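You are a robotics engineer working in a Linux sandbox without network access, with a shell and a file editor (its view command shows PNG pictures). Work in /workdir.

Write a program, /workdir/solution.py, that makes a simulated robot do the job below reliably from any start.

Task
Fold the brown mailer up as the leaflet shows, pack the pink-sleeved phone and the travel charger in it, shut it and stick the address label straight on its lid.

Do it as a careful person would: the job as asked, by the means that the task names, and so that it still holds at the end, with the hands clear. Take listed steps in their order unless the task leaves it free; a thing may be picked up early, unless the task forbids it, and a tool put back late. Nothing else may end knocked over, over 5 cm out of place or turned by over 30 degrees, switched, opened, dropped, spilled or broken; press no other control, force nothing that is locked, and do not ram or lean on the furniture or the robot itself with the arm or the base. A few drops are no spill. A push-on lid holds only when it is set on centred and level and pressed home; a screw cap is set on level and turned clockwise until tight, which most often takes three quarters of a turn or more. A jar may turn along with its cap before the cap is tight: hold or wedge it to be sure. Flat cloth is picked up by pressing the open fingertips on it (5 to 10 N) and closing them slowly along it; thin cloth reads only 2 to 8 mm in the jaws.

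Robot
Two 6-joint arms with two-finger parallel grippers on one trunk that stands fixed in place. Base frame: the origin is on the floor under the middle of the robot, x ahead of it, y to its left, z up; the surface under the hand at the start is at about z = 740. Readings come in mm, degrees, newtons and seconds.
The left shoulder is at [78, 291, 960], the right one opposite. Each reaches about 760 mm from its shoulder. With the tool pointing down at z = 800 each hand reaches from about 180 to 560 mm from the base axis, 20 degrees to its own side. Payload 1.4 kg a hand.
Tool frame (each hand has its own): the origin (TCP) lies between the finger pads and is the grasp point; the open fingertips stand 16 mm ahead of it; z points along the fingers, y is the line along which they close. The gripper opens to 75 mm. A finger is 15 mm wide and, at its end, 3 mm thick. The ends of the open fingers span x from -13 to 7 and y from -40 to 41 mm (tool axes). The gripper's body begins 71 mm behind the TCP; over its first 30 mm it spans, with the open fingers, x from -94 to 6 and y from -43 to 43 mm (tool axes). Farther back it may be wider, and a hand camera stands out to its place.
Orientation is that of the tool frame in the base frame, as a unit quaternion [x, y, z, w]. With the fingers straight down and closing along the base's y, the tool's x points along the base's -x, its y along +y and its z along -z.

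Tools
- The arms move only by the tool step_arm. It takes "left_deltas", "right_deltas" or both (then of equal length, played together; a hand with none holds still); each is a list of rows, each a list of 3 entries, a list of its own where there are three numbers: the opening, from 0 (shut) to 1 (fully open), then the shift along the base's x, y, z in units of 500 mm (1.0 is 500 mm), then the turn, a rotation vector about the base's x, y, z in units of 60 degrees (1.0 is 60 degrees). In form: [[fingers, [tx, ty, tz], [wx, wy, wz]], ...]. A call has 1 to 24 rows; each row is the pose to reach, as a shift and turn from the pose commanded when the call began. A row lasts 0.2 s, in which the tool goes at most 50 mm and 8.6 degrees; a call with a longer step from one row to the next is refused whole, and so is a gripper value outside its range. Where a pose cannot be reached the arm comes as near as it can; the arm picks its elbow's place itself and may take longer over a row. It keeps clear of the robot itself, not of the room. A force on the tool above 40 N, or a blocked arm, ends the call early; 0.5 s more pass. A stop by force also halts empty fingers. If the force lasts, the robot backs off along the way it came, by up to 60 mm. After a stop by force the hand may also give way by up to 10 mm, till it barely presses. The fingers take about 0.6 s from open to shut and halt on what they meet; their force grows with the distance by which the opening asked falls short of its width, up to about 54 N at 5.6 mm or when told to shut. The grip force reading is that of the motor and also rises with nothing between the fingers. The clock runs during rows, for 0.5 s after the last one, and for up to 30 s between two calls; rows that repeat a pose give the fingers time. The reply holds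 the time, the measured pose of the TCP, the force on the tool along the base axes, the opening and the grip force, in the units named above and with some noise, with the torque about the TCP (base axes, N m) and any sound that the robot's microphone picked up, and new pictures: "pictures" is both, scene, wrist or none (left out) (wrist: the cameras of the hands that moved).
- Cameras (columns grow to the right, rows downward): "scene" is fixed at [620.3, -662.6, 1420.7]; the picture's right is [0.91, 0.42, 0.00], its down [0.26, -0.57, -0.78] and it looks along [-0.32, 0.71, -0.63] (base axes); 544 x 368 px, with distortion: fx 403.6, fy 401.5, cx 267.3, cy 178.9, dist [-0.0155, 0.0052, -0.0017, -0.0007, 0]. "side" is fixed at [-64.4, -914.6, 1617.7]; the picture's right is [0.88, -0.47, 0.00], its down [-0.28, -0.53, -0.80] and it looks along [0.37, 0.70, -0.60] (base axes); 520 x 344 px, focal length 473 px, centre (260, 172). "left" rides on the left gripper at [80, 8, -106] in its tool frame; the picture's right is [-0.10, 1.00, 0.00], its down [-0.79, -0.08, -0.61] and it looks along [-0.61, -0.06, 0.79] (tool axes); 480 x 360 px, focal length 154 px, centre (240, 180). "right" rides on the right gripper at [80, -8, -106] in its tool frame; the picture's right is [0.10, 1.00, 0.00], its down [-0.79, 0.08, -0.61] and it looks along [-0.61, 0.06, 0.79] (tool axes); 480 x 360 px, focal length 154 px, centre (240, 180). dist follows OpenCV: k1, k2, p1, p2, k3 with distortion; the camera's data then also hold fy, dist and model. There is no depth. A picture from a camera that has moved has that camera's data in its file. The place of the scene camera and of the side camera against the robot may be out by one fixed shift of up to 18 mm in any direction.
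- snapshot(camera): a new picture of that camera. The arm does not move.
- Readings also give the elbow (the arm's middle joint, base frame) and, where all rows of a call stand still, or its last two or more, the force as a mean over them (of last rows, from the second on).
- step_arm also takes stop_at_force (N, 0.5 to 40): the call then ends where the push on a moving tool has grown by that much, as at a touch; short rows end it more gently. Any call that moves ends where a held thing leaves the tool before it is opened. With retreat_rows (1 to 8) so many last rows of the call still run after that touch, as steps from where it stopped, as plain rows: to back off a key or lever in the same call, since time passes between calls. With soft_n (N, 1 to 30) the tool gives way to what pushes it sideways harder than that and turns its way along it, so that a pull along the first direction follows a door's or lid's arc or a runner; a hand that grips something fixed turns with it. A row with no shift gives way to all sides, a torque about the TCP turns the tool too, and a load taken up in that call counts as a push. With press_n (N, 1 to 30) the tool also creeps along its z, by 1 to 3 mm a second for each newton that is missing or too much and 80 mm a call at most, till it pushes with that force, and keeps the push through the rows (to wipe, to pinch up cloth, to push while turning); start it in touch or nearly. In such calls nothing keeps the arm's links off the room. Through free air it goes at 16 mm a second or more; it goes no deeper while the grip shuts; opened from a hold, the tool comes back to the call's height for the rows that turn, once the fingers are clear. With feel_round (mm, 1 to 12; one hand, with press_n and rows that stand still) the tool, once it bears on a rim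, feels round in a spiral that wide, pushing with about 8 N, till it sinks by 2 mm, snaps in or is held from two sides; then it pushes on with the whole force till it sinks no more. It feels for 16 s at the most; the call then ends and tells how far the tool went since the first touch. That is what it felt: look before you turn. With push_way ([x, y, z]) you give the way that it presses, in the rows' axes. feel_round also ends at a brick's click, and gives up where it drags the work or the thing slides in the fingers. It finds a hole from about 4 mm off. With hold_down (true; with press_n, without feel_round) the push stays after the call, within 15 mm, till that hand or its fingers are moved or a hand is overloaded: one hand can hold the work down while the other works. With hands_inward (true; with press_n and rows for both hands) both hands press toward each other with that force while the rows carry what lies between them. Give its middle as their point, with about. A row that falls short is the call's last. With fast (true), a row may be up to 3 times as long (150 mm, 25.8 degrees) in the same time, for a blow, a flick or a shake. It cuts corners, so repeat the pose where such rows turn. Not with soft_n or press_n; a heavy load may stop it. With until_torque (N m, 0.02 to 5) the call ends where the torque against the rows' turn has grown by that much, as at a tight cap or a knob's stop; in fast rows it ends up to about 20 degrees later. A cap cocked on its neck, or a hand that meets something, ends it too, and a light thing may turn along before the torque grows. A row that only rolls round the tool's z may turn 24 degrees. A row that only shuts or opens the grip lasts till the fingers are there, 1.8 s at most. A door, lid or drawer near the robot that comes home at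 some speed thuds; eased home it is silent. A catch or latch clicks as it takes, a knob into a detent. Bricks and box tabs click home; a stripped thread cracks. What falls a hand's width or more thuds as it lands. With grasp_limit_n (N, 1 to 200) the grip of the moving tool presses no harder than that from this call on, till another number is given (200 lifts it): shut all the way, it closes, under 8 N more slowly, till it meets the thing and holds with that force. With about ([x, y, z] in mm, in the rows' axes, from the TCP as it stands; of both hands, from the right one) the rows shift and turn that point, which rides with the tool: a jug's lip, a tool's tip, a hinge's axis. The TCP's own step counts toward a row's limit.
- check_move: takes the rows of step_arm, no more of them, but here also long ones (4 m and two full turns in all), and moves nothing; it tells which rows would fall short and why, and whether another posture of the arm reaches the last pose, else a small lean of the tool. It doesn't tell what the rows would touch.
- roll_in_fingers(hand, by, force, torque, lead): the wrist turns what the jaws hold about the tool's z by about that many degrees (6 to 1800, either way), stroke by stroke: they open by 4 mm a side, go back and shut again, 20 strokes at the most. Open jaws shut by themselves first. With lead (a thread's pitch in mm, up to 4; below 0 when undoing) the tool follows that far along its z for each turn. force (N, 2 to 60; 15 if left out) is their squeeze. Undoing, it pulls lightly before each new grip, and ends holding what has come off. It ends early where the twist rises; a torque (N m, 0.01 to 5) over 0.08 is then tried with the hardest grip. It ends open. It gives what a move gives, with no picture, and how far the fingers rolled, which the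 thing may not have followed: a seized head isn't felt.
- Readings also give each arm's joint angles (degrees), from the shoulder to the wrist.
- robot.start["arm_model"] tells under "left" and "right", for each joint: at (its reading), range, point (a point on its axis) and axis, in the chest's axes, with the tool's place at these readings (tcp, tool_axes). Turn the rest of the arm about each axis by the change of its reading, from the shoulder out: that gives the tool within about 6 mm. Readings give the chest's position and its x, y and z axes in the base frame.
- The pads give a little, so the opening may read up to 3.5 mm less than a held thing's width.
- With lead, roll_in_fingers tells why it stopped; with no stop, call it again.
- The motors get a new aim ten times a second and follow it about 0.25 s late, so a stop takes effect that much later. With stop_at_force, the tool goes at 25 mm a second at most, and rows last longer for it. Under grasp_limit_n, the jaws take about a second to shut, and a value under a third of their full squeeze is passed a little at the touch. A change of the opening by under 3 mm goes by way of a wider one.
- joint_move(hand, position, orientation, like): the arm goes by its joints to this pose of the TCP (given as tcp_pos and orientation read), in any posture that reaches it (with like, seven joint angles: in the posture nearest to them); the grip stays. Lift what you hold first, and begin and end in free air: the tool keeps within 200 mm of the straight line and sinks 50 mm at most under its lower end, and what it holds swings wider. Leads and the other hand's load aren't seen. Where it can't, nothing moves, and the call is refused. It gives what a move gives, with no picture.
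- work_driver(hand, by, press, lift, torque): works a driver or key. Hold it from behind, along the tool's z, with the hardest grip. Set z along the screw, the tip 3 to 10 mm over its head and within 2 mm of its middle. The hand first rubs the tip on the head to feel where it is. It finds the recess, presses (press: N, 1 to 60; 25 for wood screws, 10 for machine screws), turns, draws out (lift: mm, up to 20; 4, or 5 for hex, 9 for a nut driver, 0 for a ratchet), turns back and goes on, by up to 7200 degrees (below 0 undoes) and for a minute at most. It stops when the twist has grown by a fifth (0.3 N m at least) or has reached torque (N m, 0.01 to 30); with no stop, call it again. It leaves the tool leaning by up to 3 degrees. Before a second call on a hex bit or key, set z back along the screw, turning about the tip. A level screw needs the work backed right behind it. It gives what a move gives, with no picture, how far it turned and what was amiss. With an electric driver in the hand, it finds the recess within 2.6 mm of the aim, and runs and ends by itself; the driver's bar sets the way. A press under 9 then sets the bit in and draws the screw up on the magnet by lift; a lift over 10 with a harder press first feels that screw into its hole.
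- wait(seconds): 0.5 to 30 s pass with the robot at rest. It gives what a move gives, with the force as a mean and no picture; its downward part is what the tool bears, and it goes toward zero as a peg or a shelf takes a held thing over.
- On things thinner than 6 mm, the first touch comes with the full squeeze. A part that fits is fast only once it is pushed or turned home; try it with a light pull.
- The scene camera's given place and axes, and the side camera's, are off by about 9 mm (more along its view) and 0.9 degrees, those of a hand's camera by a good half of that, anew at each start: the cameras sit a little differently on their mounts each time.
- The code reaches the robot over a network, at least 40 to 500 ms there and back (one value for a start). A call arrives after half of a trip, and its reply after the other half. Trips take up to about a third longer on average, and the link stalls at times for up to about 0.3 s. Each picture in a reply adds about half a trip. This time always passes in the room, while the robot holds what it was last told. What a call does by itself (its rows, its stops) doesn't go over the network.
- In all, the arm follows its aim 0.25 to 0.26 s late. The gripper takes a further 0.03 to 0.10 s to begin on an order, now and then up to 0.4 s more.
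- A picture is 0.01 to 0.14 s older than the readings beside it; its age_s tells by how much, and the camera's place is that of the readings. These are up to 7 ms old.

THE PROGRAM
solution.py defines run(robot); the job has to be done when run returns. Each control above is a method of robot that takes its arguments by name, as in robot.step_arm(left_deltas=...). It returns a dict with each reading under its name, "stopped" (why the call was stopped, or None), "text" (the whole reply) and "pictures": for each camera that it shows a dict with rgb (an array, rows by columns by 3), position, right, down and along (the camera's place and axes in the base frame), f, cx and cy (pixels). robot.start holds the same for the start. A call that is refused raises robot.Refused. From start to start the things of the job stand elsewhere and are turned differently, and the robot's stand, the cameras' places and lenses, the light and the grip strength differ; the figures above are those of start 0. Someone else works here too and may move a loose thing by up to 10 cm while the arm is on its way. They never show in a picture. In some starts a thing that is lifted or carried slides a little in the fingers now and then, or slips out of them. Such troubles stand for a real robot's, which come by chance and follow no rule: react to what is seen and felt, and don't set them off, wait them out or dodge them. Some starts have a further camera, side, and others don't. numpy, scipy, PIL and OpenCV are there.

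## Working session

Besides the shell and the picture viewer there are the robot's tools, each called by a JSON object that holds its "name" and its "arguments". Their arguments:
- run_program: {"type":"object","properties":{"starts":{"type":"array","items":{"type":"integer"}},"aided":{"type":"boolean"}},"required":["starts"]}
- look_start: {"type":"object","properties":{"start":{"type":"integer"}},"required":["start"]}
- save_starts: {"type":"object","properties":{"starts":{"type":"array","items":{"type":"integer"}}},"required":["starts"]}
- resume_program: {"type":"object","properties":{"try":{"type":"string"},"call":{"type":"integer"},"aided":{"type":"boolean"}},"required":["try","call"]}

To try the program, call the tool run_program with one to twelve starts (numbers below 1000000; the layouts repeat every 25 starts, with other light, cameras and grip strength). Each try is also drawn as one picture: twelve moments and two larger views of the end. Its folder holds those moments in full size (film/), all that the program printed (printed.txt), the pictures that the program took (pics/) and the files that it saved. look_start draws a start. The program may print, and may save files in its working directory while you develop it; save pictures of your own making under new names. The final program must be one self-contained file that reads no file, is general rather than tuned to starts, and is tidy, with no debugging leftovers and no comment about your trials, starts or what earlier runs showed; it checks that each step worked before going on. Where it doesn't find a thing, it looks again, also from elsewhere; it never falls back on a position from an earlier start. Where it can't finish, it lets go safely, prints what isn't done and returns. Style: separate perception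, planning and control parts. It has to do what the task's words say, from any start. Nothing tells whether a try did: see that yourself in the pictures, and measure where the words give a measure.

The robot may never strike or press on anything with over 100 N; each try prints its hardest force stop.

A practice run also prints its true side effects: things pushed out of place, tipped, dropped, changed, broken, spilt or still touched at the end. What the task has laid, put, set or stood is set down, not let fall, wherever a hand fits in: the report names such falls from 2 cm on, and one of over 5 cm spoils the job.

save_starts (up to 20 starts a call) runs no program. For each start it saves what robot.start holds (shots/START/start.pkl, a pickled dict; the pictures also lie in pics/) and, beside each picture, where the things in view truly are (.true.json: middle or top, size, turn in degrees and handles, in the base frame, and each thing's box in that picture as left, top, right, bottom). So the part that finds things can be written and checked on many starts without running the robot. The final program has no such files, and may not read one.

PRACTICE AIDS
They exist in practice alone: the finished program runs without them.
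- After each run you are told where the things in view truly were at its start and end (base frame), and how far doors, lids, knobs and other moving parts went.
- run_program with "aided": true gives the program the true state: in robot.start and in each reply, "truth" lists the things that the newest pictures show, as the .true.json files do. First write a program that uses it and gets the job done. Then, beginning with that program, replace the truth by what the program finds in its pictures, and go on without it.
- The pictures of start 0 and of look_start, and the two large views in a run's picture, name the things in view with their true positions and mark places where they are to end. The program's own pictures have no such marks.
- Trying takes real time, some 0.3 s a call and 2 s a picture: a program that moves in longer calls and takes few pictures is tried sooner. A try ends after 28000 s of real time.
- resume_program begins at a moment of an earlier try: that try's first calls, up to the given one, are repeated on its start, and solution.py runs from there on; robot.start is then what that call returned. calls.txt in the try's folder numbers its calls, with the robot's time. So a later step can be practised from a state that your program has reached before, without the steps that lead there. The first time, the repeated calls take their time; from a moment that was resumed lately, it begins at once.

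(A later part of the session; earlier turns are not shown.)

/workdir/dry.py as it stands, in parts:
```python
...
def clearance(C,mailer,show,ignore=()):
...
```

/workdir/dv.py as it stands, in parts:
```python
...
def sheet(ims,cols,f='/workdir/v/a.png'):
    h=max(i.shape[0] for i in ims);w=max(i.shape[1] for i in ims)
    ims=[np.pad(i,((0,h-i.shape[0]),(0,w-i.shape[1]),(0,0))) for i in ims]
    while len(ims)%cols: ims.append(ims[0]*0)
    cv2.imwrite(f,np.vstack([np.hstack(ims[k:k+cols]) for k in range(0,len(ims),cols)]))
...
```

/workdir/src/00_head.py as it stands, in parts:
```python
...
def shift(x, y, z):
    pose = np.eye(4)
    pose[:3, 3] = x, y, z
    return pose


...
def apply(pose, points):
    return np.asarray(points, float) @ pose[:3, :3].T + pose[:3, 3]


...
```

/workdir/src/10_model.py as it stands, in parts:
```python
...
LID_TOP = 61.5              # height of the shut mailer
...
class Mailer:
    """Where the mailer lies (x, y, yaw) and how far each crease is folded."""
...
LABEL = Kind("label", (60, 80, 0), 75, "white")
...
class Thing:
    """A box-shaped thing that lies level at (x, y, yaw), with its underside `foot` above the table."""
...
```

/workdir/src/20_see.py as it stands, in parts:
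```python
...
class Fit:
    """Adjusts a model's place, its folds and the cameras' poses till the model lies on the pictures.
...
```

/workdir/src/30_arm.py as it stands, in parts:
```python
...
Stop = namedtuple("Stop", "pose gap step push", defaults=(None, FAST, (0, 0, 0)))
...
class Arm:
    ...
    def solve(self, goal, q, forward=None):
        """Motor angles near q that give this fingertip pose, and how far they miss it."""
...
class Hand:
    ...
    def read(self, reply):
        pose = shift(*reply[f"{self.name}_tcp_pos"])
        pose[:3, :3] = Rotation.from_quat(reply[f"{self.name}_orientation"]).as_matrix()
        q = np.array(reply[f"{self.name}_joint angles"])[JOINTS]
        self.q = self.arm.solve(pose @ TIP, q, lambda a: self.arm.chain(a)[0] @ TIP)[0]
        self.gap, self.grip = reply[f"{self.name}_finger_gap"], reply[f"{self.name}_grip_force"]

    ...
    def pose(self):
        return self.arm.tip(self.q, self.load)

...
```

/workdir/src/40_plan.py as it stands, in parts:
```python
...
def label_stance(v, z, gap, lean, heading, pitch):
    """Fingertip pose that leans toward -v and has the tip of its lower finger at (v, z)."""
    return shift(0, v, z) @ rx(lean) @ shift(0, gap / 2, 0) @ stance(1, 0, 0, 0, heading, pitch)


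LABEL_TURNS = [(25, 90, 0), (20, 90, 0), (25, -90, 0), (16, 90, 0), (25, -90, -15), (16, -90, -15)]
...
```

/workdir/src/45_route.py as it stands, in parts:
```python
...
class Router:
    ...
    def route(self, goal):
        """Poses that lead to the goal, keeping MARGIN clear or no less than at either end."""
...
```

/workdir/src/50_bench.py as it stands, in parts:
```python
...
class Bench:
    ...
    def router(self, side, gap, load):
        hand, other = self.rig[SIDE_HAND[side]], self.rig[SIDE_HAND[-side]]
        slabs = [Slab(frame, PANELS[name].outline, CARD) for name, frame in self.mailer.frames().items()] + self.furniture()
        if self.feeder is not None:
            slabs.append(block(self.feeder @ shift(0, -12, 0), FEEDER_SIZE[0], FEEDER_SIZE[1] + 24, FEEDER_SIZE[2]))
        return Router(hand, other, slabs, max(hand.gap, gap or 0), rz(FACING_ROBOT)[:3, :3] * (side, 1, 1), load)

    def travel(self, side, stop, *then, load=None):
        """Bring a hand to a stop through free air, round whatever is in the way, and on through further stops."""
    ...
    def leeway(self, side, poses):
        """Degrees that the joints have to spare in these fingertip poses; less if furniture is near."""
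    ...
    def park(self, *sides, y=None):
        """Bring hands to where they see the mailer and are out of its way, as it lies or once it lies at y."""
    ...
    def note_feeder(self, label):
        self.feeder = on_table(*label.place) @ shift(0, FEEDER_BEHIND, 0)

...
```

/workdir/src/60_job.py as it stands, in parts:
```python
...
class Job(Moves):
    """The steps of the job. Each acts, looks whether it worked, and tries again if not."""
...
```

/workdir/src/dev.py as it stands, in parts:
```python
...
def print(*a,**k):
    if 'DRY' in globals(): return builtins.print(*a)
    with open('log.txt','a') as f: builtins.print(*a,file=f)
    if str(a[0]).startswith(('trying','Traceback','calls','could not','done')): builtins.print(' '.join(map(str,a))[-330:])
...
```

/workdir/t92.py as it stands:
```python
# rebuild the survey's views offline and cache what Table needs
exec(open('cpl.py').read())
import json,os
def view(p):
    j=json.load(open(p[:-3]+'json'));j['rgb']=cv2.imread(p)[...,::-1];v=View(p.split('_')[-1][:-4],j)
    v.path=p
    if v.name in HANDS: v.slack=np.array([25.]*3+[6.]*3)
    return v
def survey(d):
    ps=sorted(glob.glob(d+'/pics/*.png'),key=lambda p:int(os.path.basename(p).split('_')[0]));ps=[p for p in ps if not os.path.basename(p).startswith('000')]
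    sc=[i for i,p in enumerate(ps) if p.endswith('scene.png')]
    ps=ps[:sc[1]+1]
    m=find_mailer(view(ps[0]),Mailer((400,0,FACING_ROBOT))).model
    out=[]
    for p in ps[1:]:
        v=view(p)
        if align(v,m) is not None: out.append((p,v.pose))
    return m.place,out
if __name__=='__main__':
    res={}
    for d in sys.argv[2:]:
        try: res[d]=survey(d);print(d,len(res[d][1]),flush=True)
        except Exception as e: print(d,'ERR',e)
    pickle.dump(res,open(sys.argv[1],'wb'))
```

View /workdir/runs/098_start14007/film.png

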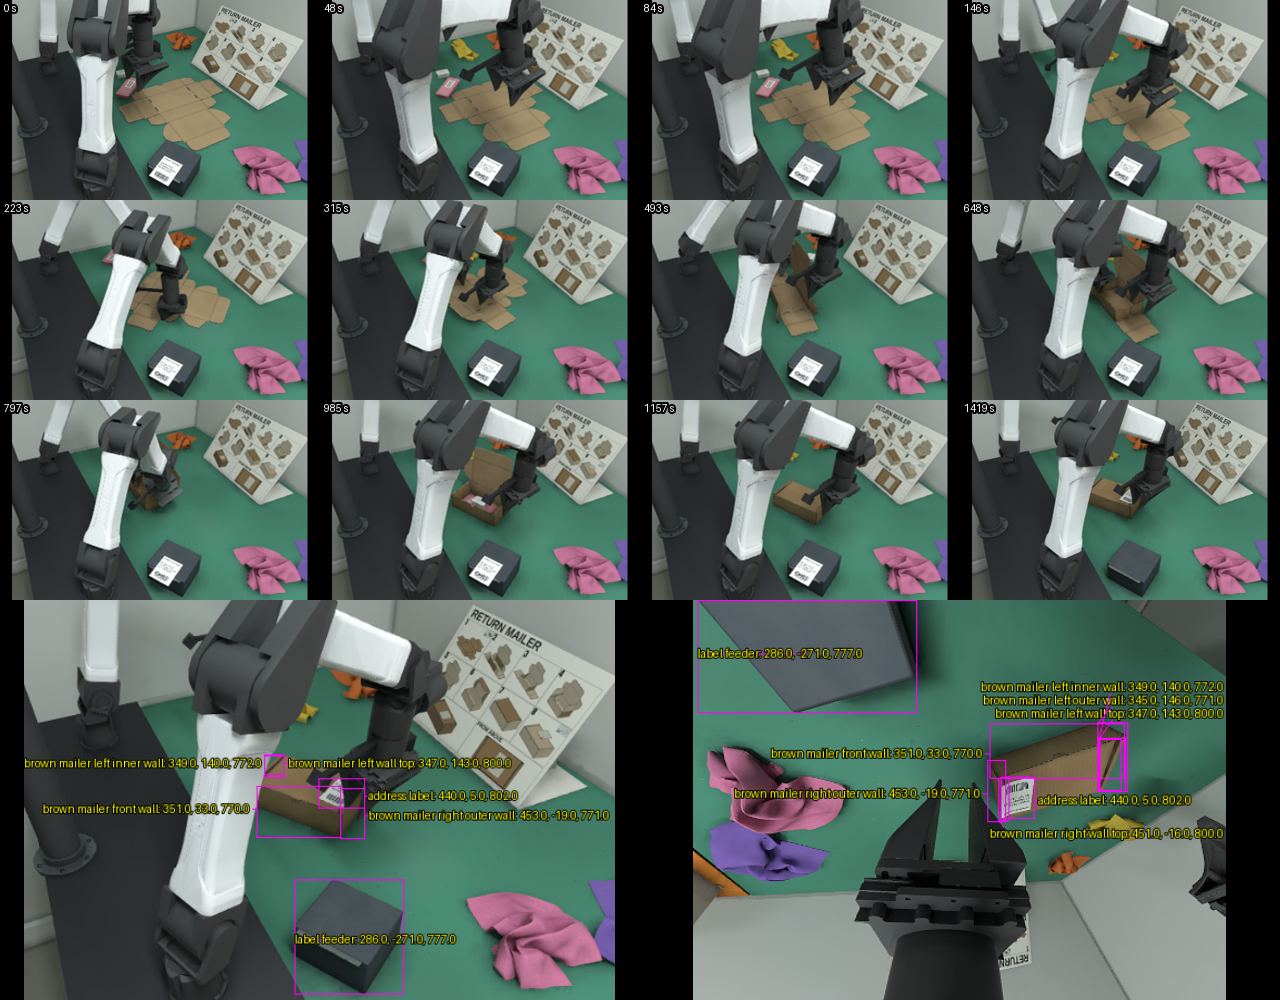

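```bash
cd /workdir && cat > sheet.py <<'EOF'
import sys,glob,cv2,numpy as np
d=sys.argv[1];ims=[]
for n in sys.argv[2:]:
    p=glob.glob(f'{d}/pics/{n}_*.png')[0];im=cv2.resize(cv2.imread(p),(400,300));cv2.putText(im,p.split('/')[-1],(2,14),0,.5,(0,255,255),1);ims.append(im)
while len(ims)%4: ims.append(ims[0]*0)
cv2.imwrite('v/sheet.png',np.vstack([np.hstack(ims[i:i+4]) for i in range(0,len(ims),4)]))
EOF
python3 sheet.py runs/098_start14007 643 644 647 657 671 672 676 679 712 713 726 727; sed -n '/def peel_label/,/def swing_box/p' src/55_moves.py; grep -n "LABEL_U =" src/*.py
```

```text
    def peel_label(self, label, turns):
        """Tip the label's free end up with the lower finger, pinch it and draw the label off the feeder.

        The jaws shut at once and in line with the label's bend, so as not to pry it loose before they hold it.
        """
        def stop(v, z, gap, step=2):
            return Stop(label.pose @ label_stance(v, z, gap, *turns), gap, step)

        ajar = 20.0
        beside = apply(shift(0, LABEL_BEND, 0) @ rx(turns[0]), (0, -ajar / 2, 10))[1:]
        self.rig.move({"right": stop(-47, -15, OPEN, BRISK)})
        self.rig.settle("right")
        self.rig.move({"right": [stop(-34, -16, OPEN, 3), stop(-32, -8, OPEN), stop(-29.5, -1, OPEN), stop(*beside, OPEN)]})
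        tell(self, 'up', 'right')
        self.rig.move({"right": stop(*beside, ajar, 2.5)})
        tell(self, 'near', 'right')
        for gaps in ((0, 0), (4, 0, 0), (4, 0, 0)):
            self.rig.move({"right": [stop(*beside, ajar)._replace(gap=gap) for gap in gaps]})
            if self.rig["right"].grip > 15:
                break
        tell(self, 'shut', 'right')
        self.rig.move({"right": [stop(-18, 25, 0, 4), stop(-12, 50, 0, 4), stop(0, 85, 0, SLOW)]})

    def lay_label(self, turns, u=LABEL_U, v=0.0):
        """Let the label's far end touch the lid, roll the rest down, pin it with the other hand and slide out."""
        lean, free = 52, 62

        def stop(along, z, gap=0, step=3):
            return Stop(self.mailer.pose @ shift(u, v, LID_TOP) @ label_stance(along, z, gap, lean, *turns), gap, step)

        def pin(z, step, force=0.0):
            return self.at(-1, -LABEL_U, 26, LID_TOP + z, 90, 25, 0, gap=0, step=step, push=(0, 0, -force))

        self.travel(1, stop(-10, 74, 0, 20), stop(40 - free * sind(lean), free * cosd(lean) + 6, 0, SLOW))
        self.rig.settle("right")
        self.rig.move({"right": [stop(40 - free * cosd(a), free * sind(a)) for a in (38, 30, 22, 14, 9)] + [stop(-20, 6)]})
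        tell(self, 'laid', 'right')
        self.travel(-1, pin(30, FAST), pin(5, BRISK), pin(0, SLOW, 5))
        self.rig.move({"right": [stop(-20, 6, gap, SLOW) for gap in (5, 10, 16, 22)]})
        self.rig.move({"right": [stop(-48, 6, 22), stop(-70, 30, 22, 10)]})
        self.park(1)
        self.lift_off(-1, 25)

    def wipe_label(self, u, v):
        """Stroke the label down with the shut fingers, lane by lane, while the other hand holds the mailer."""
        def stop(lane, along, rise=0.0, force=0.0, drag=0.0, step=8):
            return self.at(1, u + lane, v + along, LID_TOP + rise, 0, 20, 15, gap=0, step=step, push=(0, -drag, -force))

        self.hold(-1, 74, 0, 12, (0, 10, 22), LID_TOP)
        self.travel(1, stop(0, 34, 30, step=FAST))
        for lane in (0, -24, 20):
            self.rig.move({"right": [stop(lane, 34, 8), stop(lane, 34, -1, 3.5, step=4),
                                     stop(lane, 24, -1, 3.5, 2), stop(lane, -34, -1, 3.5, 2)]})
            tell(self, 'wiped', 'right')
            self.rig.move({"right": [stop(lane, -34), stop(lane, -34, 10)]})
        self.park(1)
        self.lift_off(-1, 40)

    def swing_box(self, place):
src/10_model.py:9:LABEL_U = 20.0              # the leaflet shows the label this far right of the lid's middle
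```

View /workdir/v/sheet.png

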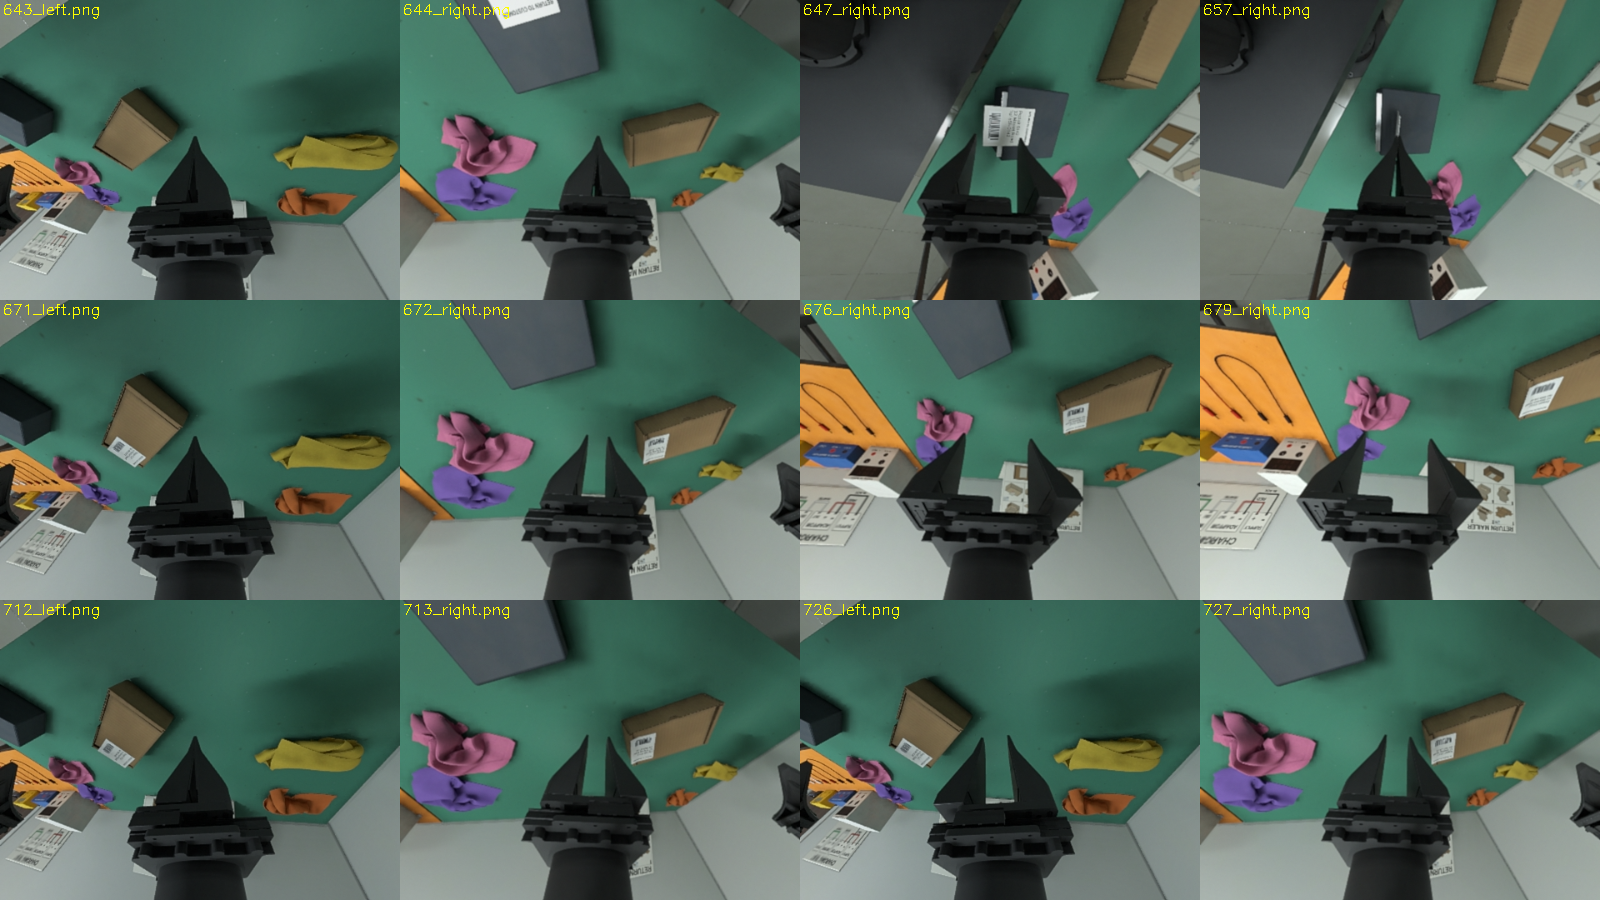

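```bash
cd /workdir && cat scan.py | head -90; cat src/45_route.py; sed -n '600,632p' runs/098_start14007/calls.txt | tr '\n' ';'; cat runs/098_start14007/pics/657_right.json
```

```text
# scan.py: kinematic scans of composite moves (exec it)
import sys,glob,pickle,numpy as np
G=globals()
for f in sorted(glob.glob('/workdir/src/[0-9]*.py')): exec(compile(open(f).read().replace("if router.lack > 3: print('   tight route', side, round(router.lack))","REC['lack']=max(REC['lack'],router.lack)"),f,'exec'))
np.set_printoptions(precision=0,suppress=True,linewidth=200)
tell=lambda *a,**k:None
START=pickle.load(open('/workdir/shots/2/start.pkl','rb'))
MAPS=pickle.load(open('/workdir/maps.pkl','rb'))
class FR:
    start=START
REC={}
def dmove(self,paths,**o):
    for name,s in paths.items():
        H=self[name];rows,end=H.rows([s] if isinstance(s,Stop) else s);A=np.array([a for a,_ in rows])
        m=np.minimum(A-H.arm.limits[0],H.arm.limits[1]-A);m[:,2]-=10
        if m.min()<REC['margin'][0]: REC['margin']=(m.min(),name[0]+str(m.min(0).argmin()),sys._getframe(1).f_code.co_name,sys._getframe(1).f_lineno)
        O=self[HANDS[1-HANDS.index(name)]];oc,orr=balls(O.arm,O.plan,O.opening)
        for q,g in rows[::2]:
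            c,r=balls(H.arm,q,g);fn=sys._getframe(1).f_code.co_name
            d=(ROBOT_STAND.distance(c)-r).min()
            if d<REC['stand'][0]: REC['stand']=(d,fn)
            if JOB.feeder is not None and fn not in('peel_label',):
                d=(block(JOB.feeder@shift(0,-6,0),FEEDER_SIZE[0],FEEDER_SIZE[1]+12,75).distance(c)-r).min()
                if d<REC['feeder'][0]: REC['feeder']=(d,fn)
        REC['rows']+=len(rows)
        H.goal,H.push,H.plan,H.lead=end;H.q=H.plan.copy();H.aim,H.opening=rows[-1];H.gap=H.opening
    REC['calls']+=1
Rig.anchor=lambda self,n:setattr(self[n],'astray',False)
Rig.move=dmove;Rig.settle=lambda *a,**k:None
def attempt(act,place,folds={},label=None,errors=None):
    global JOB
    REC.update(margin=(99,),stand=(99,),feeder=(99,),lack=0,rows=0,calls=0)
    JOB=job=Job(FR);job.mailer=Mailer(place,folds)
    for h in HANDS:
        H=job.rig[h]
        if errors is not None: H.arm.set_errors(errors[h]);H.forget_aim()
    if label is not None: job.note_feeder(Thing(LABEL,label))
    try:
        job.park(-1,1);REC.update(lack=0);act(job)
    except Trouble as e:
        import traceback;return 'FAIL '+' '.join(f'{f.name}:{f.lineno}' for f in traceback.extract_tb(e.__traceback__)[2:-2])+' '+str(e)[4:9]
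    f=lambda t:' '.join(f'{x:.0f}' if isinstance(x,float) else str(x) for x in t)
    return f"m[{f(REC['margin'])}] "+' '.join(f"{k}[{f(REC[k])}]" for k in('stand','feeder') if REC[k][0]<25)+(f" lack {REC['lack']:.0f}" if REC['lack']>3 else '')
F1={'front':85,('front_ear',-1):-14,('front_ear',1):-14}
F2={**F1,'back':85,('back_ear',-1):-7,('back_ear',1):-7}
F3={**F2,**{(w+'_ear',s):90 for w in('front','back') for s in(-1,1)}}
F4={**F3,'front':89,**{(c,s):90 for c in('outer','top','inner') for s in(-1,1)}}
F5={**F4,('wing',1):92,('wing',-1):92}
F6={**F5,'back':90,'lid':90,'tuck':90}
def ears(j):
    for w,s in (('front',-1),('front',1),('back',1),('back',-1)): j.fold_ear(s,w)
STEPS={'front':(lambda j:j.raise_front(-1),{}),'frontR':(lambda j:j.raise_front(1),{}),'back':(lambda j:j.raise_back(-1),F1),'backR':(lambda j:j.raise_back(1),F1),'ears':(ears,F2),
 'sideR':(lambda j:(j.roll_side(1),j.press_home(1,-8)),F3),'sideL':(lambda j:(j.roll_side(-1),j.press_home(-1,-8)),F3),
 'wings':(lambda j:(j.fold_wing(1),j.fold_wing(-1)),F4),'lid':(lambda j:(j.crank_tuck(1),j.shut_lid(-1)),F5)}
def scan(step,places,label=None):
    for p in places: print(step,p,attempt(STEPS[step][0],p,STEPS[step][1],label),flush=True)
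def record(act,folds,place=(380,0,-90)):
    "stops of a composite move in the mailer's frame, per hand"
    global JOB
    S={h:[] for h in HANDS};B=inv(on_table(*place));keep=Rig.move,Bench.travel,Bench.park,Moves.push_round
    def mv(self,paths,**o):
        f=sys._getframe(1)
        while f.f_code.co_name in('tr','pr','<genexpr>'): f=f.f_back
        for n,s in paths.items():
            H=self[n]
            for x in ([s] if isinstance(s,Stop) else s):
                S[n].append((B@x.pose,B[:3,:3]@np.array(x.push,float),x.gap if x.gap is not None else H.opening,f.f_code.co_name));H.goal=x.pose;H.opening=H.gap=S[n][-1][2]
    def tr(self,side,stop,*then,**o): mv(self.rig,{SIDE_HAND[side]:[stop,*then]})
    Rig.move,Bench.travel,Bench.park=mv,tr,lambda *a:None;pp=Hand.pose;Hand.pose=property(lambda s:s.goal)
    JOB=job=Job(FR);job.mailer=Mailer(place,folds)
    try: act(job)
    finally: Rig.move,Bench.travel,Bench.park,Moves.push_round=keep;Hand.pose=pp
    for h in HANDS:
        out=[]
        for s in S[h]:
            if not out or np.abs(difference(s[0],out[-1][0])/(18,18,18,7,7,7)).max()>1 or np.abs(s[1]-out[-1][1]).max()>3: out.append(s)
        S[h]=out
    return S
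ARMS={h:Arm(h,START) for h in HANDS}
SEED={h:np.array(START[h+'_joint angles'])[JOINTS] for h in HANDS}
def judge(S,place,feeder=None):
    B=on_table(*place);best=(99,'');st=99;fd=99
    for h in HANDS:
        A=ARMS[h];q=SEED[h]
        for P,F,g,fn in S[h]:
            q,miss=A.reach(B@P,q)
            if miss>1: return -9,h[0]+'x'+fn[:3],st,fd
            aim=q+(COMPLIANCE+FLEX)*(A.levers(q)@(B[:3,:3]@F));m=np.minimum(aim-A.limits[0],A.limits[1]-aim)
            if m.min()<best[0]: best=(m.min(),h[0]+str(m.argmin())+fn[:3])
            c,r=balls(A,q,g);st=min(st,(ROBOT_STAND.distance(c)-r).min())


FINGER_BALLS = np.array([(-2, 5, 5), (-8, 20, 10), (-10, 40, 13), (-32, 43, 13),       # x, height above the tip, radius
                         (-8, 66, 16), (-34, 66, 16), (-60, 66, 16), (-86, 68, 16)], float)
WRIST_BALLS = np.array([(x, y, -102, 25) for x in (-80, -48, -16) for y in (-22, 22)]
                       + [(-48.5, 0, -140, 34), (-48.5, 0, -184, 34), (40, 0, -135, 12), (83, 0, -135, 18)])
MARGIN = 18.0


def balls(arm, q, gap):
    """Centres and radii of balls that cover the gripper, its camera, the wrist and the forearm."""
    read, joints, _ = arm.chain(q)
    tip = arm.tip(q)
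    joints = apply(tip @ inv(read @ TIP), joints)
    x, height, radius = FINGER_BALLS.T
    local = np.vstack([np.c_[x, s * (gap / 2 + 0.6 * radius), -height, radius] for s in (-1, 1)] + [WRIST_BALLS])
    hub = apply(tip, (-48.5, 0, -184))
    links = [hub + d * unit(joints[4] - hub) for d in (45, 72)] + list(np.linspace(joints[3], joints[2], 6)[:4])
    return np.vstack([apply(tip, local[:, :3]), links]), np.r_[local[:, 3], [34] * len(links)]


class Slab:
    """An obstacle: a convex outline in the x-y plane of a frame, with a thickness."""

    def __init__(self, frame, outline, thickness):
        self.into, self.half = inv(frame), thickness / 2
        self.corners = cv2.convexHull(np.array(outline, np.float32)[:, :2].copy())[:, 0].astype(float)
        self.edges = np.roll(self.corners, -1, axis=0) - self.corners

    def distance(self, points):
        local = apply(self.into, points)
        rays = local[:, None, :2] - self.corners
        share = np.clip(np.sum(rays * self.edges, -1) / np.sum(self.edges ** 2, -1), 0, 1)
        across = np.linalg.norm(rays - share[..., None] * self.edges, axis=-1).min(1)
        inside = (self.edges[:, 0] * rays[..., 1] >= self.edges[:, 1] * rays[..., 0]).all(1)
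        above = np.abs(local[:, 2]) - self.half
        return np.where(inside, np.maximum(above, -across), np.hypot(across, np.maximum(above, 0)))


def block(pose, length, width, height):
    """A box that stands on the plane of this pose."""
    return Slab(pose @ shift(0, 0, height / 2), rectangle(length, width), height)


ROBOT_STAND = block(shift(0, 0, 0), 2 * STAND_FRONT, 1000, 850)


def cover(kind, grasp):
    """Centres and radii of balls, in the fingertips' frame, that cover a thing held in this grasp."""
    length, width, height = kind.size
    centres = [(x, y, height / 2) for x in np.linspace(8 - length / 2, length / 2 - 8, 7) for y in (8 - width / 2, width / 2 - 8)]
    return apply(inv(grasp), centres), np.full(len(centres), 14.0)


class Router:
    """Finds one hand, and the load in it, a way through free air, as straight pieces in the space of its joints."""

    DETOURS = [[(0, 0, 0)], [(0, 0, 45)], [(0, -45, 20)], [(60, 0, 20)], [(50, -60, 40)], [(0, -100, 40)], [(110, -70, 30)],
               [(60, -140, 50)], [(50, -80, 25), (170, -105, 35)], [(50, -80, 25), (150, -110, 35), (270, -90, 35)]]

    def __init__(self, hand, other, slabs, gap, axes, load=None):
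        self.offsets = [np.array(detour) @ axes.T for detour in self.DETOURS]
        self.hand, self.arm, self.slabs, self.gap, self.load = hand, hand.arm, slabs, gap, load
        self.other = balls(other.arm, other.q, other.gap)

    def clearance(self, q):
        centres, radii = balls(self.arm, q, self.gap)
        if self.load:
            centres, radii = np.vstack([centres, apply(self.arm.tip(q), self.load[0])]), np.r_[radii, self.load[1]]
        gaps = [slab.distance(centres) for slab in self.slabs] + [centres[:, 2] - TABLE_Z - 20]
        gaps.append((np.linalg.norm(centres[:, None] - self.other[0], axis=-1) - self.other[1]).min(1) - 10)
        return float(np.min(np.array(gaps) - radii))

    def samples(self, a, b):
        way = difference(self.arm.tip(b), self.arm.tip(a))
        return np.linspace(a, b, int(max(np.linalg.norm(way[:3]) / 18, np.abs(b - a).max() / 5)) + 2)

    def detours(self, q):
        """Short ways, in joint angles, that lead the hand up, forward or aside from where it is at q."""
        found = [[self.arm.solve(shift(*offset) @ self.arm.tip(q), q) for offset in offsets] for offsets in self.offsets]
        return [[q for q, _ in way] for way in found if max(miss for _, miss in way) < 15]

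    def route(self, goal):
        """Poses that lead to the goal, keeping MARGIN clear or no less than at either end."""
        start = self.hand.plan
        end, miss = self.arm.reach(goal, start)
        if miss > 3:
            raise Trouble(f"the {self.hand.name} hand cannot reach {np.round(goal[:3, 3])}")
        ends = [(q, self.clearance(q)) for q in (start, end)]
        known = {}

        def lack(a, b):
            key = (a.tobytes(), b.tobytes())
            if key not in known:
                known[key] = max(min([MARGIN] + [room - 2 + 0.8 * np.abs(q - at).max() for at, room in ends])
                                 - self.clearance(q) for q in self.samples(a, b))
            return known[key]

        arriving = self.detours(end)
        ways = [(start, *a, *b[::-1], end) for a in self.detours(start) for b in arriving]
        ways.sort(key=lambda way: np.linalg.norm(np.diff(way, axis=0)[:, :5], axis=1).sum())
        best, least = ways[0], np.inf
        for way in ways:
            worst = -np.inf
            for piece in sorted(zip(way, way[1:]), key=lambda piece: np.abs(piece[1] - piece[0]).max()):
                worst = max(worst, lack(*piece)) if worst < least else worst
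            if worst < least:
                best, least = way, worst
            if least <= 0:
                break
        self.lack = least #dev
        poses = []
        for a, b in zip(best, best[1:]):
            if np.abs(b - a).max() > 0.5:
                poses += [self.arm.tip(q) for q in self.samples(a, b)[::-2][::-1] if np.abs(q - a).max() > 0.1]
        return poses[:-1] + [goal]
600 1180.5 s snapshot;601 1186.2 s step_arm;602 1188.1 s step_arm;603 1188.9 s step_arm;604 1189.7 s step_arm;605 1190.5 s step_arm;606 1194.2 s step_arm;607 1199.2 s step_arm;608 1200.7 s step_arm;609 1204.1 s step_arm;610 1208.9 s step_arm;611 1210.3 s step_arm;612 1214.0 s step_arm;613 1215.1 s wait;614 1215.2 s snapshot;615 1215.4 s snapshot;616 1217.4 s step_arm;617 1218.5 s wait;618 1218.7 s snapshot;619 1220.5 s step_arm;620 1221.6 s wait;621 1221.8 s snapshot;622 1223.6 s step_arm;623 1224.7 s wait;624 1224.9 s snapshot;625 1227.4 s step_arm;626 1228.5 s wait;627 1228.6 s snapshot;628 1230.2 s step_arm;629 1231.3 s wait;630 1232.5 s wait;631 1232.6 s snapshot;632 1234.4 s step_arm;{"position": [195.0, -275.9, 1033.5], "right": [0.81, 0.5126, 0.2847], "down": [0.4174, -0.8451, 0.3341], "along": [0.4119, -0.1518, -0.8985], "f": 153.6, "cx": 240.0, "cy": 180.0, "age_s": 0.051}
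```

```bash
cd /workdir && cat > t96.py <<'EOF'
__name__='x'
exec(open('t92.py').read())
np.set_printoptions(precision=1)
d='runs/098_start14007'
def V(n): 
    v=view(glob.glob(f'{d}/pics/{n}_*.png')[0]);v.slack=np.array([.01]*3+[.001]*3);return v
for n,guess in ((643,(404,20,-62)),(644,(404,20,-62)),(647,(404,20,-62)),(657,(404,20,-62)),(671,(399,64,-57)),(672,(399,64,-57)),(712,(399,64,-57)),(713,(399,64,-57))):
    v=V(n);f=Fit([v],Mailer(guess,F6),(40,40,10),reaches=(24,16,10,6,4,3,3));print(n,f.model.place,f.inliers,round(f.share,2),v.pose[:3,3])
F=F6
for turns in LABEL_TURNS:
    job=JOB=Job(FR);job.mailer=Mailer((406,18,-62),F);lab=Thing(LABEL,(249,-292,-61));job.note_feeder(lab)
    REC.update(margin=(99,),stand=(99,),feeder=(99,),lack=0,rows=0,calls=0)
    job.park(-1,1)
    r=job.leeway(1, [lab.pose @ label_stance(v, z, 50, *turns) for v, z in ((-58, 40), (-41, -9), (0, 85))])
    print(turns,r)
    if r<0: continue
    job.travel(1,Stop(lab.pose@label_stance(0,85,0,*turns),0));H=job.rig['right'];H.gap=0
    print('  cam',apply(H.goal,(80,-8,-122)))
    goal=job.mailer.pose @ shift(20, 0, LID_TOP) @ label_stance(-10, 74, 0, 52, *turns[1:])
    R=job.router(1,0,None);q=H.plan
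    try:
      for P in R.route(goal)+[job.mailer.pose @ shift(20, 0, LID_TOP) @ label_stance(v, z, 0, 52, *turns[1:]) for v,z in((-9,44),(-20,6))]:
        q,_=H.arm.solve(P,q);print('   ',P[:3,3],round(R.clearance(q)),'label end',apply(P,(0,0,62)),'margin',np.minimum(q-H.arm.limits[0],H.arm.limits[1]-q))
    except Trouble as e: print(e)
EOF
python3 t96.py; sed -n '/def settle/,/^    def [a-z]*(/p' src/30_arm.py
```

```text
643 [440.6  -7.5 -60.8] 167 0.73 [273.3 271.9 998.4]
644 [416.9  20.7 -65.9] 208 0.69 [ 287.6 -233.3 1005.6]
647 [423.1  24.3 -67.5] 109 0.66 [ 169.1 -292.3  996.8]
657 [418.3  27.  -65.8] 123 0.64 [ 195.  -275.9 1033.5]
671 [414.2  53.1 -54.7] 137 0.75 [ 273.7  276.6 1001.3]
672 [404.2  61.8 -59.5] 217 0.76 [ 289.6 -228.7 1006.1]
712 [393.   85.4 -54.5] 145 0.85 [ 271.8  316.6 1000. ]
713 [402.9  60.1 -59.7] 196 0.69 [ 287.8 -190.8 1004.1]
(25, 90, 0) -inf
(20, 90, 0) -11.917691300132589
(25, -90, 0) -1.5239587489187727
(16, 90, 0) -9.804617278103336
(25, -90, -15) 2.1786760160473815
  cam [ 169.3 -283.9 1022.2]
    [ 262.6 -289.1  892.8] 76 label end [ 277.5 -264.   838.2] margin [119.3  79.2  38.7  36.4  59.5  89.3]
    [ 290.5 -278.8  880.2] 63 label end [ 307.  -255.7  825.1] margin [125.6  81.9  38.6  45.   61.   82.5]
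    [ 318.5 -262.4  869.9] 53 label end [ 337.3 -240.6  815. ] margin [132.   84.6  38.5  53.7  62.6  75.6]
    [ 345.3 -239.8  862.2] 45 label end [ 366.7 -218.4  808.2] margin [138.4  87.3  38.4  62.3  64.1  68.7]
    [ 369.3 -211.2  857.3] 52 label end [ 393.7 -189.3  804.6] margin [144.8  90.   38.3  70.9  65.6  61.9]
    [ 389.3 -177.   855.2] 71 label end [ 416.6 -153.8  804.6] margin [151.2  92.7  38.2  79.6  67.2  55. ]
    [ 404. -138.  856.] 69 label end [ 433.9 -112.5  808. ] margin [157.6  95.4  38.1  87.8  68.7  48.1]
    [412.4 -95.3 859.7] 55 label end [444.4 -66.8 814.9] margin [157.1  98.1  38.   79.2  70.2  41.3]
    [413.4 -50.2 866.2] 61 label end [446.9 -18.1 825.1] margin [150.7 100.8  37.9  70.5  71.8  34.4]
    [406.6  -4.4 875.5] 70 label end [440.7  32.  838.6] margin [144.3 102.5  37.8  61.9  73.3  27.5]
    [407.4  -3.9 845.5] 40 label end [441.6  32.4 808.6] margin [144.3  96.1  36.6  54.2  73.3  27.5]
    [397.7  -9.  807.5] 2 label end [431.9  27.3 770.6] margin [144.3  88.3  33.3  43.2  73.3  27.5]
(16, -90, -15) 11.082011851206378
  cam [ 186.7 -274.3 1031. ]
    [ 263.9 -288.2  892. ] 75 label end [ 272.  -267.4  834.2] margin [124.5  81.8  43.   32.9  66.5  83.1]
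    [ 293.9 -276.1  878.1] 62 label end [ 305.3 -257.2  820.2] margin [130.3  84.2  42.4  41.9  67.3  76.9]
    [ 323.1 -258.1  867.1] 50 label end [ 338.1 -240.1  809.7] margin [136.1  86.6  41.8  50.9  68.   70.8]
    [ 350.2 -234.2  859. ] 43 label end [ 369.1 -216.1  802.8] margin [141.9  89.   41.3  60.   68.8  64.6]
    [ 373.9 -204.7  854.1] 54 label end [ 396.7 -185.6  799.7] margin [147.7  91.4  40.7  69.   69.5  58.4]
    [ 393.1 -170.4  852.3] 74 label end [ 419.5 -149.3  800.3] margin [153.5  93.8  40.1  78.   70.3  52.2]
    [ 406.8 -132.   853.6] 64 label end [ 436.2 -108.   804.6] margin [159.3  96.3  39.6  87.   71.   46.1]
    [414.  -90.6 858. ] 54 label end [445.8 -63.1 812.6] margin [155.9  98.7  39.   79.9  71.8  39.9]
    [414.  -47.6 865.4] 60 label end [447.5 -15.9 824. ] margin [150.1 101.1  38.4  70.9  72.6  33.7]
    [406.6  -4.4 875.5] 70 label end [440.7  32.  838.6] margin [144.3 102.5  37.8  61.9  73.3  27.5]
    [407.4  -3.9 845.5] 40 label end [441.6  32.4 808.6] margin [144.3  96.1  36.6  54.2  73.3  27.5]
    [397.7  -9.  807.5] 2 label end [431.9  27.3 770.6] margin [144.3  88.3  33.3  43.2  73.3  27.5]
    def settle(self, *names, within=1.2):
        """In free air: make up for what the joints' friction left undone."""
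        for _ in range(3):
            off = [self[name] for name in names if self[name].lag > within]
            for hand in off:
                short = hand.plan - hand.q
                onward = (hand.aim - hand.q) * np.sign(short) > 0.6 * FRICTION
                needed = np.abs(short) > 0.06
                hand.trim = np.where(needed, np.where(onward, hand.trim + short, 0), hand.trim)
                hand.lead = np.where(needed & ~onward, np.sign(short), hand.lead)
            if off:
                self.move({hand.name: Stop(hand.goal, step=SLOW) for hand in off})

    def rest(self):
```

```bash
cd /workdir && sed -n '/^class Rig/,$p' src/30_arm.py; grep -n "load=\|cover(" src/[0-9]*.py; grep -n "^LABEL\|^PHONE\|^CHARGER\|^Kind\|^FEEDER\|^LID_TOP" src/10_model.py; sed -n '/def pick(/,/def fold_wing/p' src/55_moves.py; cat src/x43.py src/x44.py; sed -n '/^def steps/,/^def /p' src/dev.py
```

```text
class Rig:
    """Both hands and the cameras."""

    def __init__(self, robot):
        self.robot = robot
        self.hands = {name: Hand(name, robot.start) for name in HANDS}
        self.clicks, self.resting = 0, True

    def __getitem__(self, name):
        return self.hands[name]

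    def _take(self, reply):
        for hand in self.hands.values():
            hand.read(reply)
        self.clicks += reply["text"].count("click")
        self.resting = False
        return reply

    def move(self, paths, carrying=False):
        """Lead each hand named in `paths` through its stop or list of stops."""
        plans = {name: self[name].rows([s] if isinstance(s, Stop) else s) for name, s in paths.items()}
        tracks = {name: rows for name, (rows, _) in plans.items()}
        while tracks:
            tracks = self._play(tracks, carrying)
        for name, (_, end) in plans.items():
            hand = self[name]
            hand.goal, hand.push, hand.plan, hand.lead = end

    def _play(self, tracks, carrying):
        """Run as many rows as one call takes and return the rest.

        Both arms halt when something leaves the fingers. That is trouble only while carrying.
        """
        count = min(24, max(map(len, tracks.values())))
        part = {name: (rows + rows[-1:] * count)[:count] for name, rows in tracks.items()}
        try:
            reply = self._take(self.robot.step_arm(**{f"{name}_deltas": self[name].deltas(rows) for name, rows in part.items()}))
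        except self.robot.Refused as refusal:
            raise Trouble(f"a move was refused: {refusal}") from refusal
        for name, rows in part.items():
            self[name].aim, self[name].opening = rows[-1]
        lost = re.search(r"row (\d+).*held thing left", reply["text"])
        if lost and not carrying:
            rest = {name: rows[int(lost.group(1)):] or rows[-1:] for name, rows in tracks.items()}
            return {name: hand.resume(rest.get(name, [(hand.aim, hand.opening)])) for name, hand in self.hands.items()}
        if reply["stopped"] or "short" in reply["text"] or "reach" in reply["text"]:
            for name in HANDS if reply["stopped"] else part:
                self[name].forget_aim()
            raise Trouble(reply["stopped"]) if reply["stopped"] else OutOfReach("a hand fell short of its goal")
        return {name: rows[count:] for name, rows in tracks.items() if rows[count:]}

    def anchor(self, name):
        """In free air: give the motors an aim that is known exactly."""
        hand = self[name]
        pose = hand.arm.chain(hand.q)[0]
        with suppress(self.robot.Refused):
            reply = self.robot.joint_move(hand=name, position=pose[:3, 3].tolist(),
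                                          orientation=Rotation.from_matrix(pose[:3, :3]).as_quat().tolist())
            hand.forget_aim()
            hand.astray = False
            self._take(reply)

    def settle(self, *names, within=1.2):
        """In free air: make up for what the joints' friction left undone."""
        for _ in range(3):
            off = [self[name] for name in names if self[name].lag > within]
            for hand in off:
                short = hand.plan - hand.q
                onward = (hand.aim - hand.q) * np.sign(short) > 0.6 * FRICTION
                needed = np.abs(short) > 0.06
                hand.trim = np.where(needed, np.where(onward, hand.trim + short, 0), hand.trim)
                hand.lead = np.where(needed & ~onward, np.sign(short), hand.lead)
            if off:
                self.move({hand.name: Stop(hand.goal, step=SLOW) for hand in off})

    def rest(self):
        """Wait till the arms have stopped swinging."""
        for _ in range(4):
            if not self.resting:
                before = [hand.q for hand in self.hands.values()]
                self._take(self.robot.wait(seconds=0.5))
                self.resting = np.abs(np.subtract([hand.q for hand in self.hands.values()], before)).max() < 0.4

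    def look(self, name):
        """A new picture of one camera."""
        self.rest()
        picture = self.robot.snapshot(camera=name)["pictures"][name]
        view = View(name, picture)
        if name in HANDS:
            hand = self[name]
            view.read, view.q = view.pose, hand.q
            view.pose = hand.arm.camera(hand.q, view.read)
            view.pivot, view.slack = hand.place, np.array([1.2] * 3 + [0.3] * 3)
        return view
src/20_see.py:91:    def cover(self, mailer):
src/20_see.py:151:        self.inside, self.outside, self.cover = view.card, view.backdrop, view.cover(mailer)
src/20_see.py:263:    area = np.sum(view.cover(mailer) * (view.card - view.backdrop))
src/30_arm.py:86:    def tip(self, q, load=0.0):
src/45_route.py:48:def cover(kind, grasp):
src/45_route.py:61:    def __init__(self, hand, other, slabs, gap, axes, load=None):
src/50_bench.py:35:    def travel(self, side, stop, *then, load=None):
src/55_moves.py:361:        def pinch(gap, z=24, load=0.0, step=8):
src/55_moves.py:513:        self.travel(-1, above, load=cover(thing.kind, grasp))
src/60_job.py:116:                self.recover(kind, grasp)
src/60_job.py:152:    def recover(self, kind, grasp):
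8:LID_TOP = 61.5              # height of the shut mailer
9:LABEL_U = 20.0              # the leaflet shows the label this far right of the lid's middle
100:Kind = namedtuple("Kind", "name size foot colour")
101:PHONE = Kind("phone", (132, 57, 17), 0, "pink")
102:CHARGER = Kind("charger", (56, 38, 19), 0, "white")
103:LABEL = Kind("label", (60, 80, 0), 75, "white")
104:LABEL_BEND = -13.0          # where along the label its free end bends up from the feeder
105:FEEDER_SIZE, FEEDER_BEHIND = (120, 118, 75), 43.0       # its middle lies this far behind the label's
    def pick(self, thing, grasp):
        """Take the phone or the charger with the left hand and lift it a little."""
        hand = self.rig["left"]

        def stop(rise, gap=None, step=BRISK):
            return Stop(shift(0, 0, rise) @ thing.pose @ grasp, gap, step)

        self.rig.move({hand.name: stop(24, OPEN)})
        self.rig.settle(hand.name)
        self.rig.move({hand.name: [stop(0, None, SLOW)] + [stop(0, 0)] * 3})
        tell(self, 'grip', 'left')
        self.rig.move({hand.name: stop(30)}, carrying=True)
        if abs(hand.gap - thing.kind.size[1]) > 6:
            raise Trouble(f"the {thing.kind.name} is not in the fingers")

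    def bring_over(self, thing, grasp, height):
        """Carry the held thing, with the fingertips at this height, to above its place."""
        hand = self.rig["left"]
        above = Stop(shift(0, 0, height - thing.foot - grasp[2, 3]) @ thing.pose @ grasp, None, 25)
        rise = max(0, TABLE_Z + height - hand.goal[2, 3])
        self.rig.move({hand.name: raised(Stop(hand.goal, None, BRISK), rise)}, carrying=True)
        self.travel(-1, above, load=cover(thing.kind, grasp))
        self.rig.settle(hand.name)

    def set_down(self, thing, grasp, height):
        """Lower the held thing onto its place, let go and go back up to this height."""
        hand = self.rig["left"]

        def stop(rise, step, force=0.0):
            return Stop(shift(0, 0, rise) @ thing.pose @ grasp, None, step, (0, 0, -force))

        self.rig.move({hand.name: stop(10, 8)}, carrying=True)
        tell(self, 'low', 'left')
        self.rig.move({hand.name: stop(0, 3, 2)}, carrying=True)
        tell(self, 'set', 'left')
        here = Stop(hand.pose, None, SLOW)
        self.rig.move({hand.name: [here] + [here._replace(gap=thing.kind.size[1] + 6)] * 3
                       + [raised(here, 25), raised(here._replace(step=BRISK), max(50, height - thing.foot))]})

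    def peel_label(self, label, turns):
        """Tip the label's free end up with the lower finger, pinch it and draw the label off the feeder.

        The jaws shut at once and in line with the label's bend, so as not to pry it loose before they hold it.
        """
        def stop(v, z, gap, step=2):
            return Stop(label.pose @ label_stance(v, z, gap, *turns), gap, step)

        ajar = 20.0
        beside = apply(shift(0, LABEL_BEND, 0) @ rx(turns[0]), (0, -ajar / 2, 10))[1:]
        self.rig.move({"right": stop(-47, -15, OPEN, BRISK)})
        self.rig.settle("right")
        self.rig.move({"right": [stop(-34, -16, OPEN, 3), stop(-32, -8, OPEN), stop(-29.5, -1, OPEN), stop(*beside, OPEN)]})
        tell(self, 'up', 'right')
        self.rig.move({"right": stop(*beside, ajar, 2.5)})
        tell(self, 'near', 'right')
        for gaps in ((0, 0), (4, 0, 0), (4, 0, 0)):
            self.rig.move({"right": [stop(*beside, ajar)._replace(gap=gap) for gap in gaps]})
            if self.rig["right"].grip > 15:
                break
        tell(self, 'shut', 'right')
        self.rig.move({"right": [stop(-18, 25, 0, 4), stop(-12, 50, 0, 4), stop(0, 85, 0, SLOW)]})

    def lay_label(self, turns, u=LABEL_U, v=0.0):
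        """Let the label's far end touch the lid, roll the rest down, pin it with the other hand and slide out."""
        lean, free = 52, 62

        def stop(along, z, gap=0, step=3):
            return Stop(self.mailer.pose @ shift(u, v, LID_TOP) @ label_stance(along, z, gap, lean, *turns), gap, step)

        def pin(z, step, force=0.0):
            return self.at(-1, -LABEL_U, 26, LID_TOP + z, 90, 25, 0, gap=0, step=step, push=(0, 0, -force))

        self.travel(1, stop(-10, 74, 0, 20), stop(40 - free * sind(lean), free * cosd(lean) + 6, 0, SLOW))
        self.rig.settle("right")
        self.rig.move({"right": [stop(40 - free * cosd(a), free * sind(a)) for a in (38, 30, 22, 14, 9)] + [stop(-20, 6)]})
        tell(self, 'laid', 'right')
        self.travel(-1, pin(30, FAST), pin(5, BRISK), pin(0, SLOW, 5))
        self.rig.move({"right": [stop(-20, 6, gap, SLOW) for gap in (5, 10, 16, 22)]})
        self.rig.move({"right": [stop(-48, 6, 22), stop(-70, 30, 22, 10)]})
        self.park(1)
        self.lift_off(-1, 25)

    def wipe_label(self, u, v):
        """Stroke the label down with the shut fingers, lane by lane, while the other hand holds the mailer."""
        def stop(lane, along, rise=0.0, force=0.0, drag=0.0, step=8):
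            return self.at(1, u + lane, v + along, LID_TOP + rise, 0, 20, 15, gap=0, step=step, push=(0, -drag, -force))

        self.hold(-1, 74, 0, 12, (0, 10, 22), LID_TOP)
        self.travel(1, stop(0, 34, 30, step=FAST))
        for lane in (0, -24, 20):
            self.rig.move({"right": [stop(lane, 34, 8), stop(lane, 34, -1, 3.5, step=4),
                                     stop(lane, 24, -1, 3.5, 2), stop(lane, -34, -1, 3.5, 2)]})
            tell(self, 'wiped', 'right')
            self.rig.move({"right": [stop(lane, -34), stop(lane, -34, 10)]})
        self.park(1)
        self.lift_off(-1, 40)

    def swing_box(self, place):
        """Turn the shut mailer to the left between two fingertips, one at its front and one at its back."""
        start = self.mailer.place.copy()

        def stop(side, share, clear=0.0, z=40.0, step=SLOW, force=0.0):
            frame = on_table(*(start + share * (place - start)))
            return Stop(frame @ stance(side, 80, -side * (HALF_V + 7 + clear), z, 90, 14), 0, step, frame[:3, 1] * side * force)

        for side in SIDE_HAND:
            self.travel(side, stop(side, 0, 12, 100, FAST), stop(side, 0, 12, step=BRISK))
        self.rig.move({name: [stop(side, 0)] + [stop(side, share, step=8, force=1.8) for share in np.linspace(0.1, 1, 10)]
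                       for side, name in SIDE_HAND.items()})
        tell(self, 'swung', *HANDS)
        self.rig.move({name: [stop(side, 1, 12), stop(side, 1, 12, 100, BRISK)] for side, name in SIDE_HAND.items()})
        self.mailer.place = place
def experiment(job,r):
    global Slide
    S0=Slide;n=[0]
    def forced(table,feeder,start,goal,margin,stretch):
        n[0]+=1
        return S0(table,feeder,start,goal,margin,60 if n[0]==1 else stretch)
    Slide=forced
    move=job.rig.move;done=[]
    def faulty(paths,**k):
        s=paths.get('right')
        if not done and _sys._getframe(1).f_code.co_name=='peel_label' and isinstance(s,list) and s[0].gap==5:
            done.append(1);move({'right':s[:1]});[h.forget_aim() for h in job.rig.hands.values()];raise Trouble('injected halt')
        return move(paths,**k)
    Rig.move0=Rig.move;move=lambda *a,**k:Rig.move0(job.rig,*a,**k);Rig.move=staticmethod(faulty)
    steps(job,0)
def experiment(job,r):
    global tell,LABEL_BEND
    x,out,pitch=LOOKOUTS[0]
    job.rig.move({name: Stop(on_table(x, 0, FACING_ROBOT) @ stance(side, out, 0, 240, 0, pitch), OPEN) for side, name in SIDE_HAND.items()})
    job.search_mailer();job.calibrate(1)
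    H=job.rig['right'];d=(-5,5,-2.5,2.5)[int(abs(r.start['left_tcp_pos'][0])*10+abs(r.start['right_tcp_pos'][1])*10)%4];LABEL_BEND+=d
    t=r.truth['address label'];B=inv(on_table(*t['centre'][:2],t['yaw'])@shift(0,0,75));out=[f'd={d}']
    def L(job,tag,*a,**k):
        r.snapshot(camera='right');t=r.truth['address label']
        out.append(f"{tag} {apply(B,t['centre'])[1:]} t{t['tilt']} top{t['foot_top_z'][1]-815:.0f} e{(B[:3,:3]@(H.place-H.goal[:3,3]))[1:]} g{H.gap:.1f}/{H.grip:.0f}|")
    tell=L;Job.swing_box=Job.inspect=lambda *a:None
    try: job.take_label();out.append(str(job.label_turns))
    except Trouble as e: out.append(f'TROUBLE {e}')
    L(job,'end');builtins.print(' '.join(' '.join(out).split()))
def steps(job,first,last=99):
    for k,(name,step) in enumerate(Job.STEPS):
        if first<=k<=last: print('==',name,'t=%.0f'%(time.time()-T0));ok=any(job.attempt(name,step) for _ in range(2));assert ok;checkpoint(job,str(k))
T0=time.time()
def cheat(job):
```

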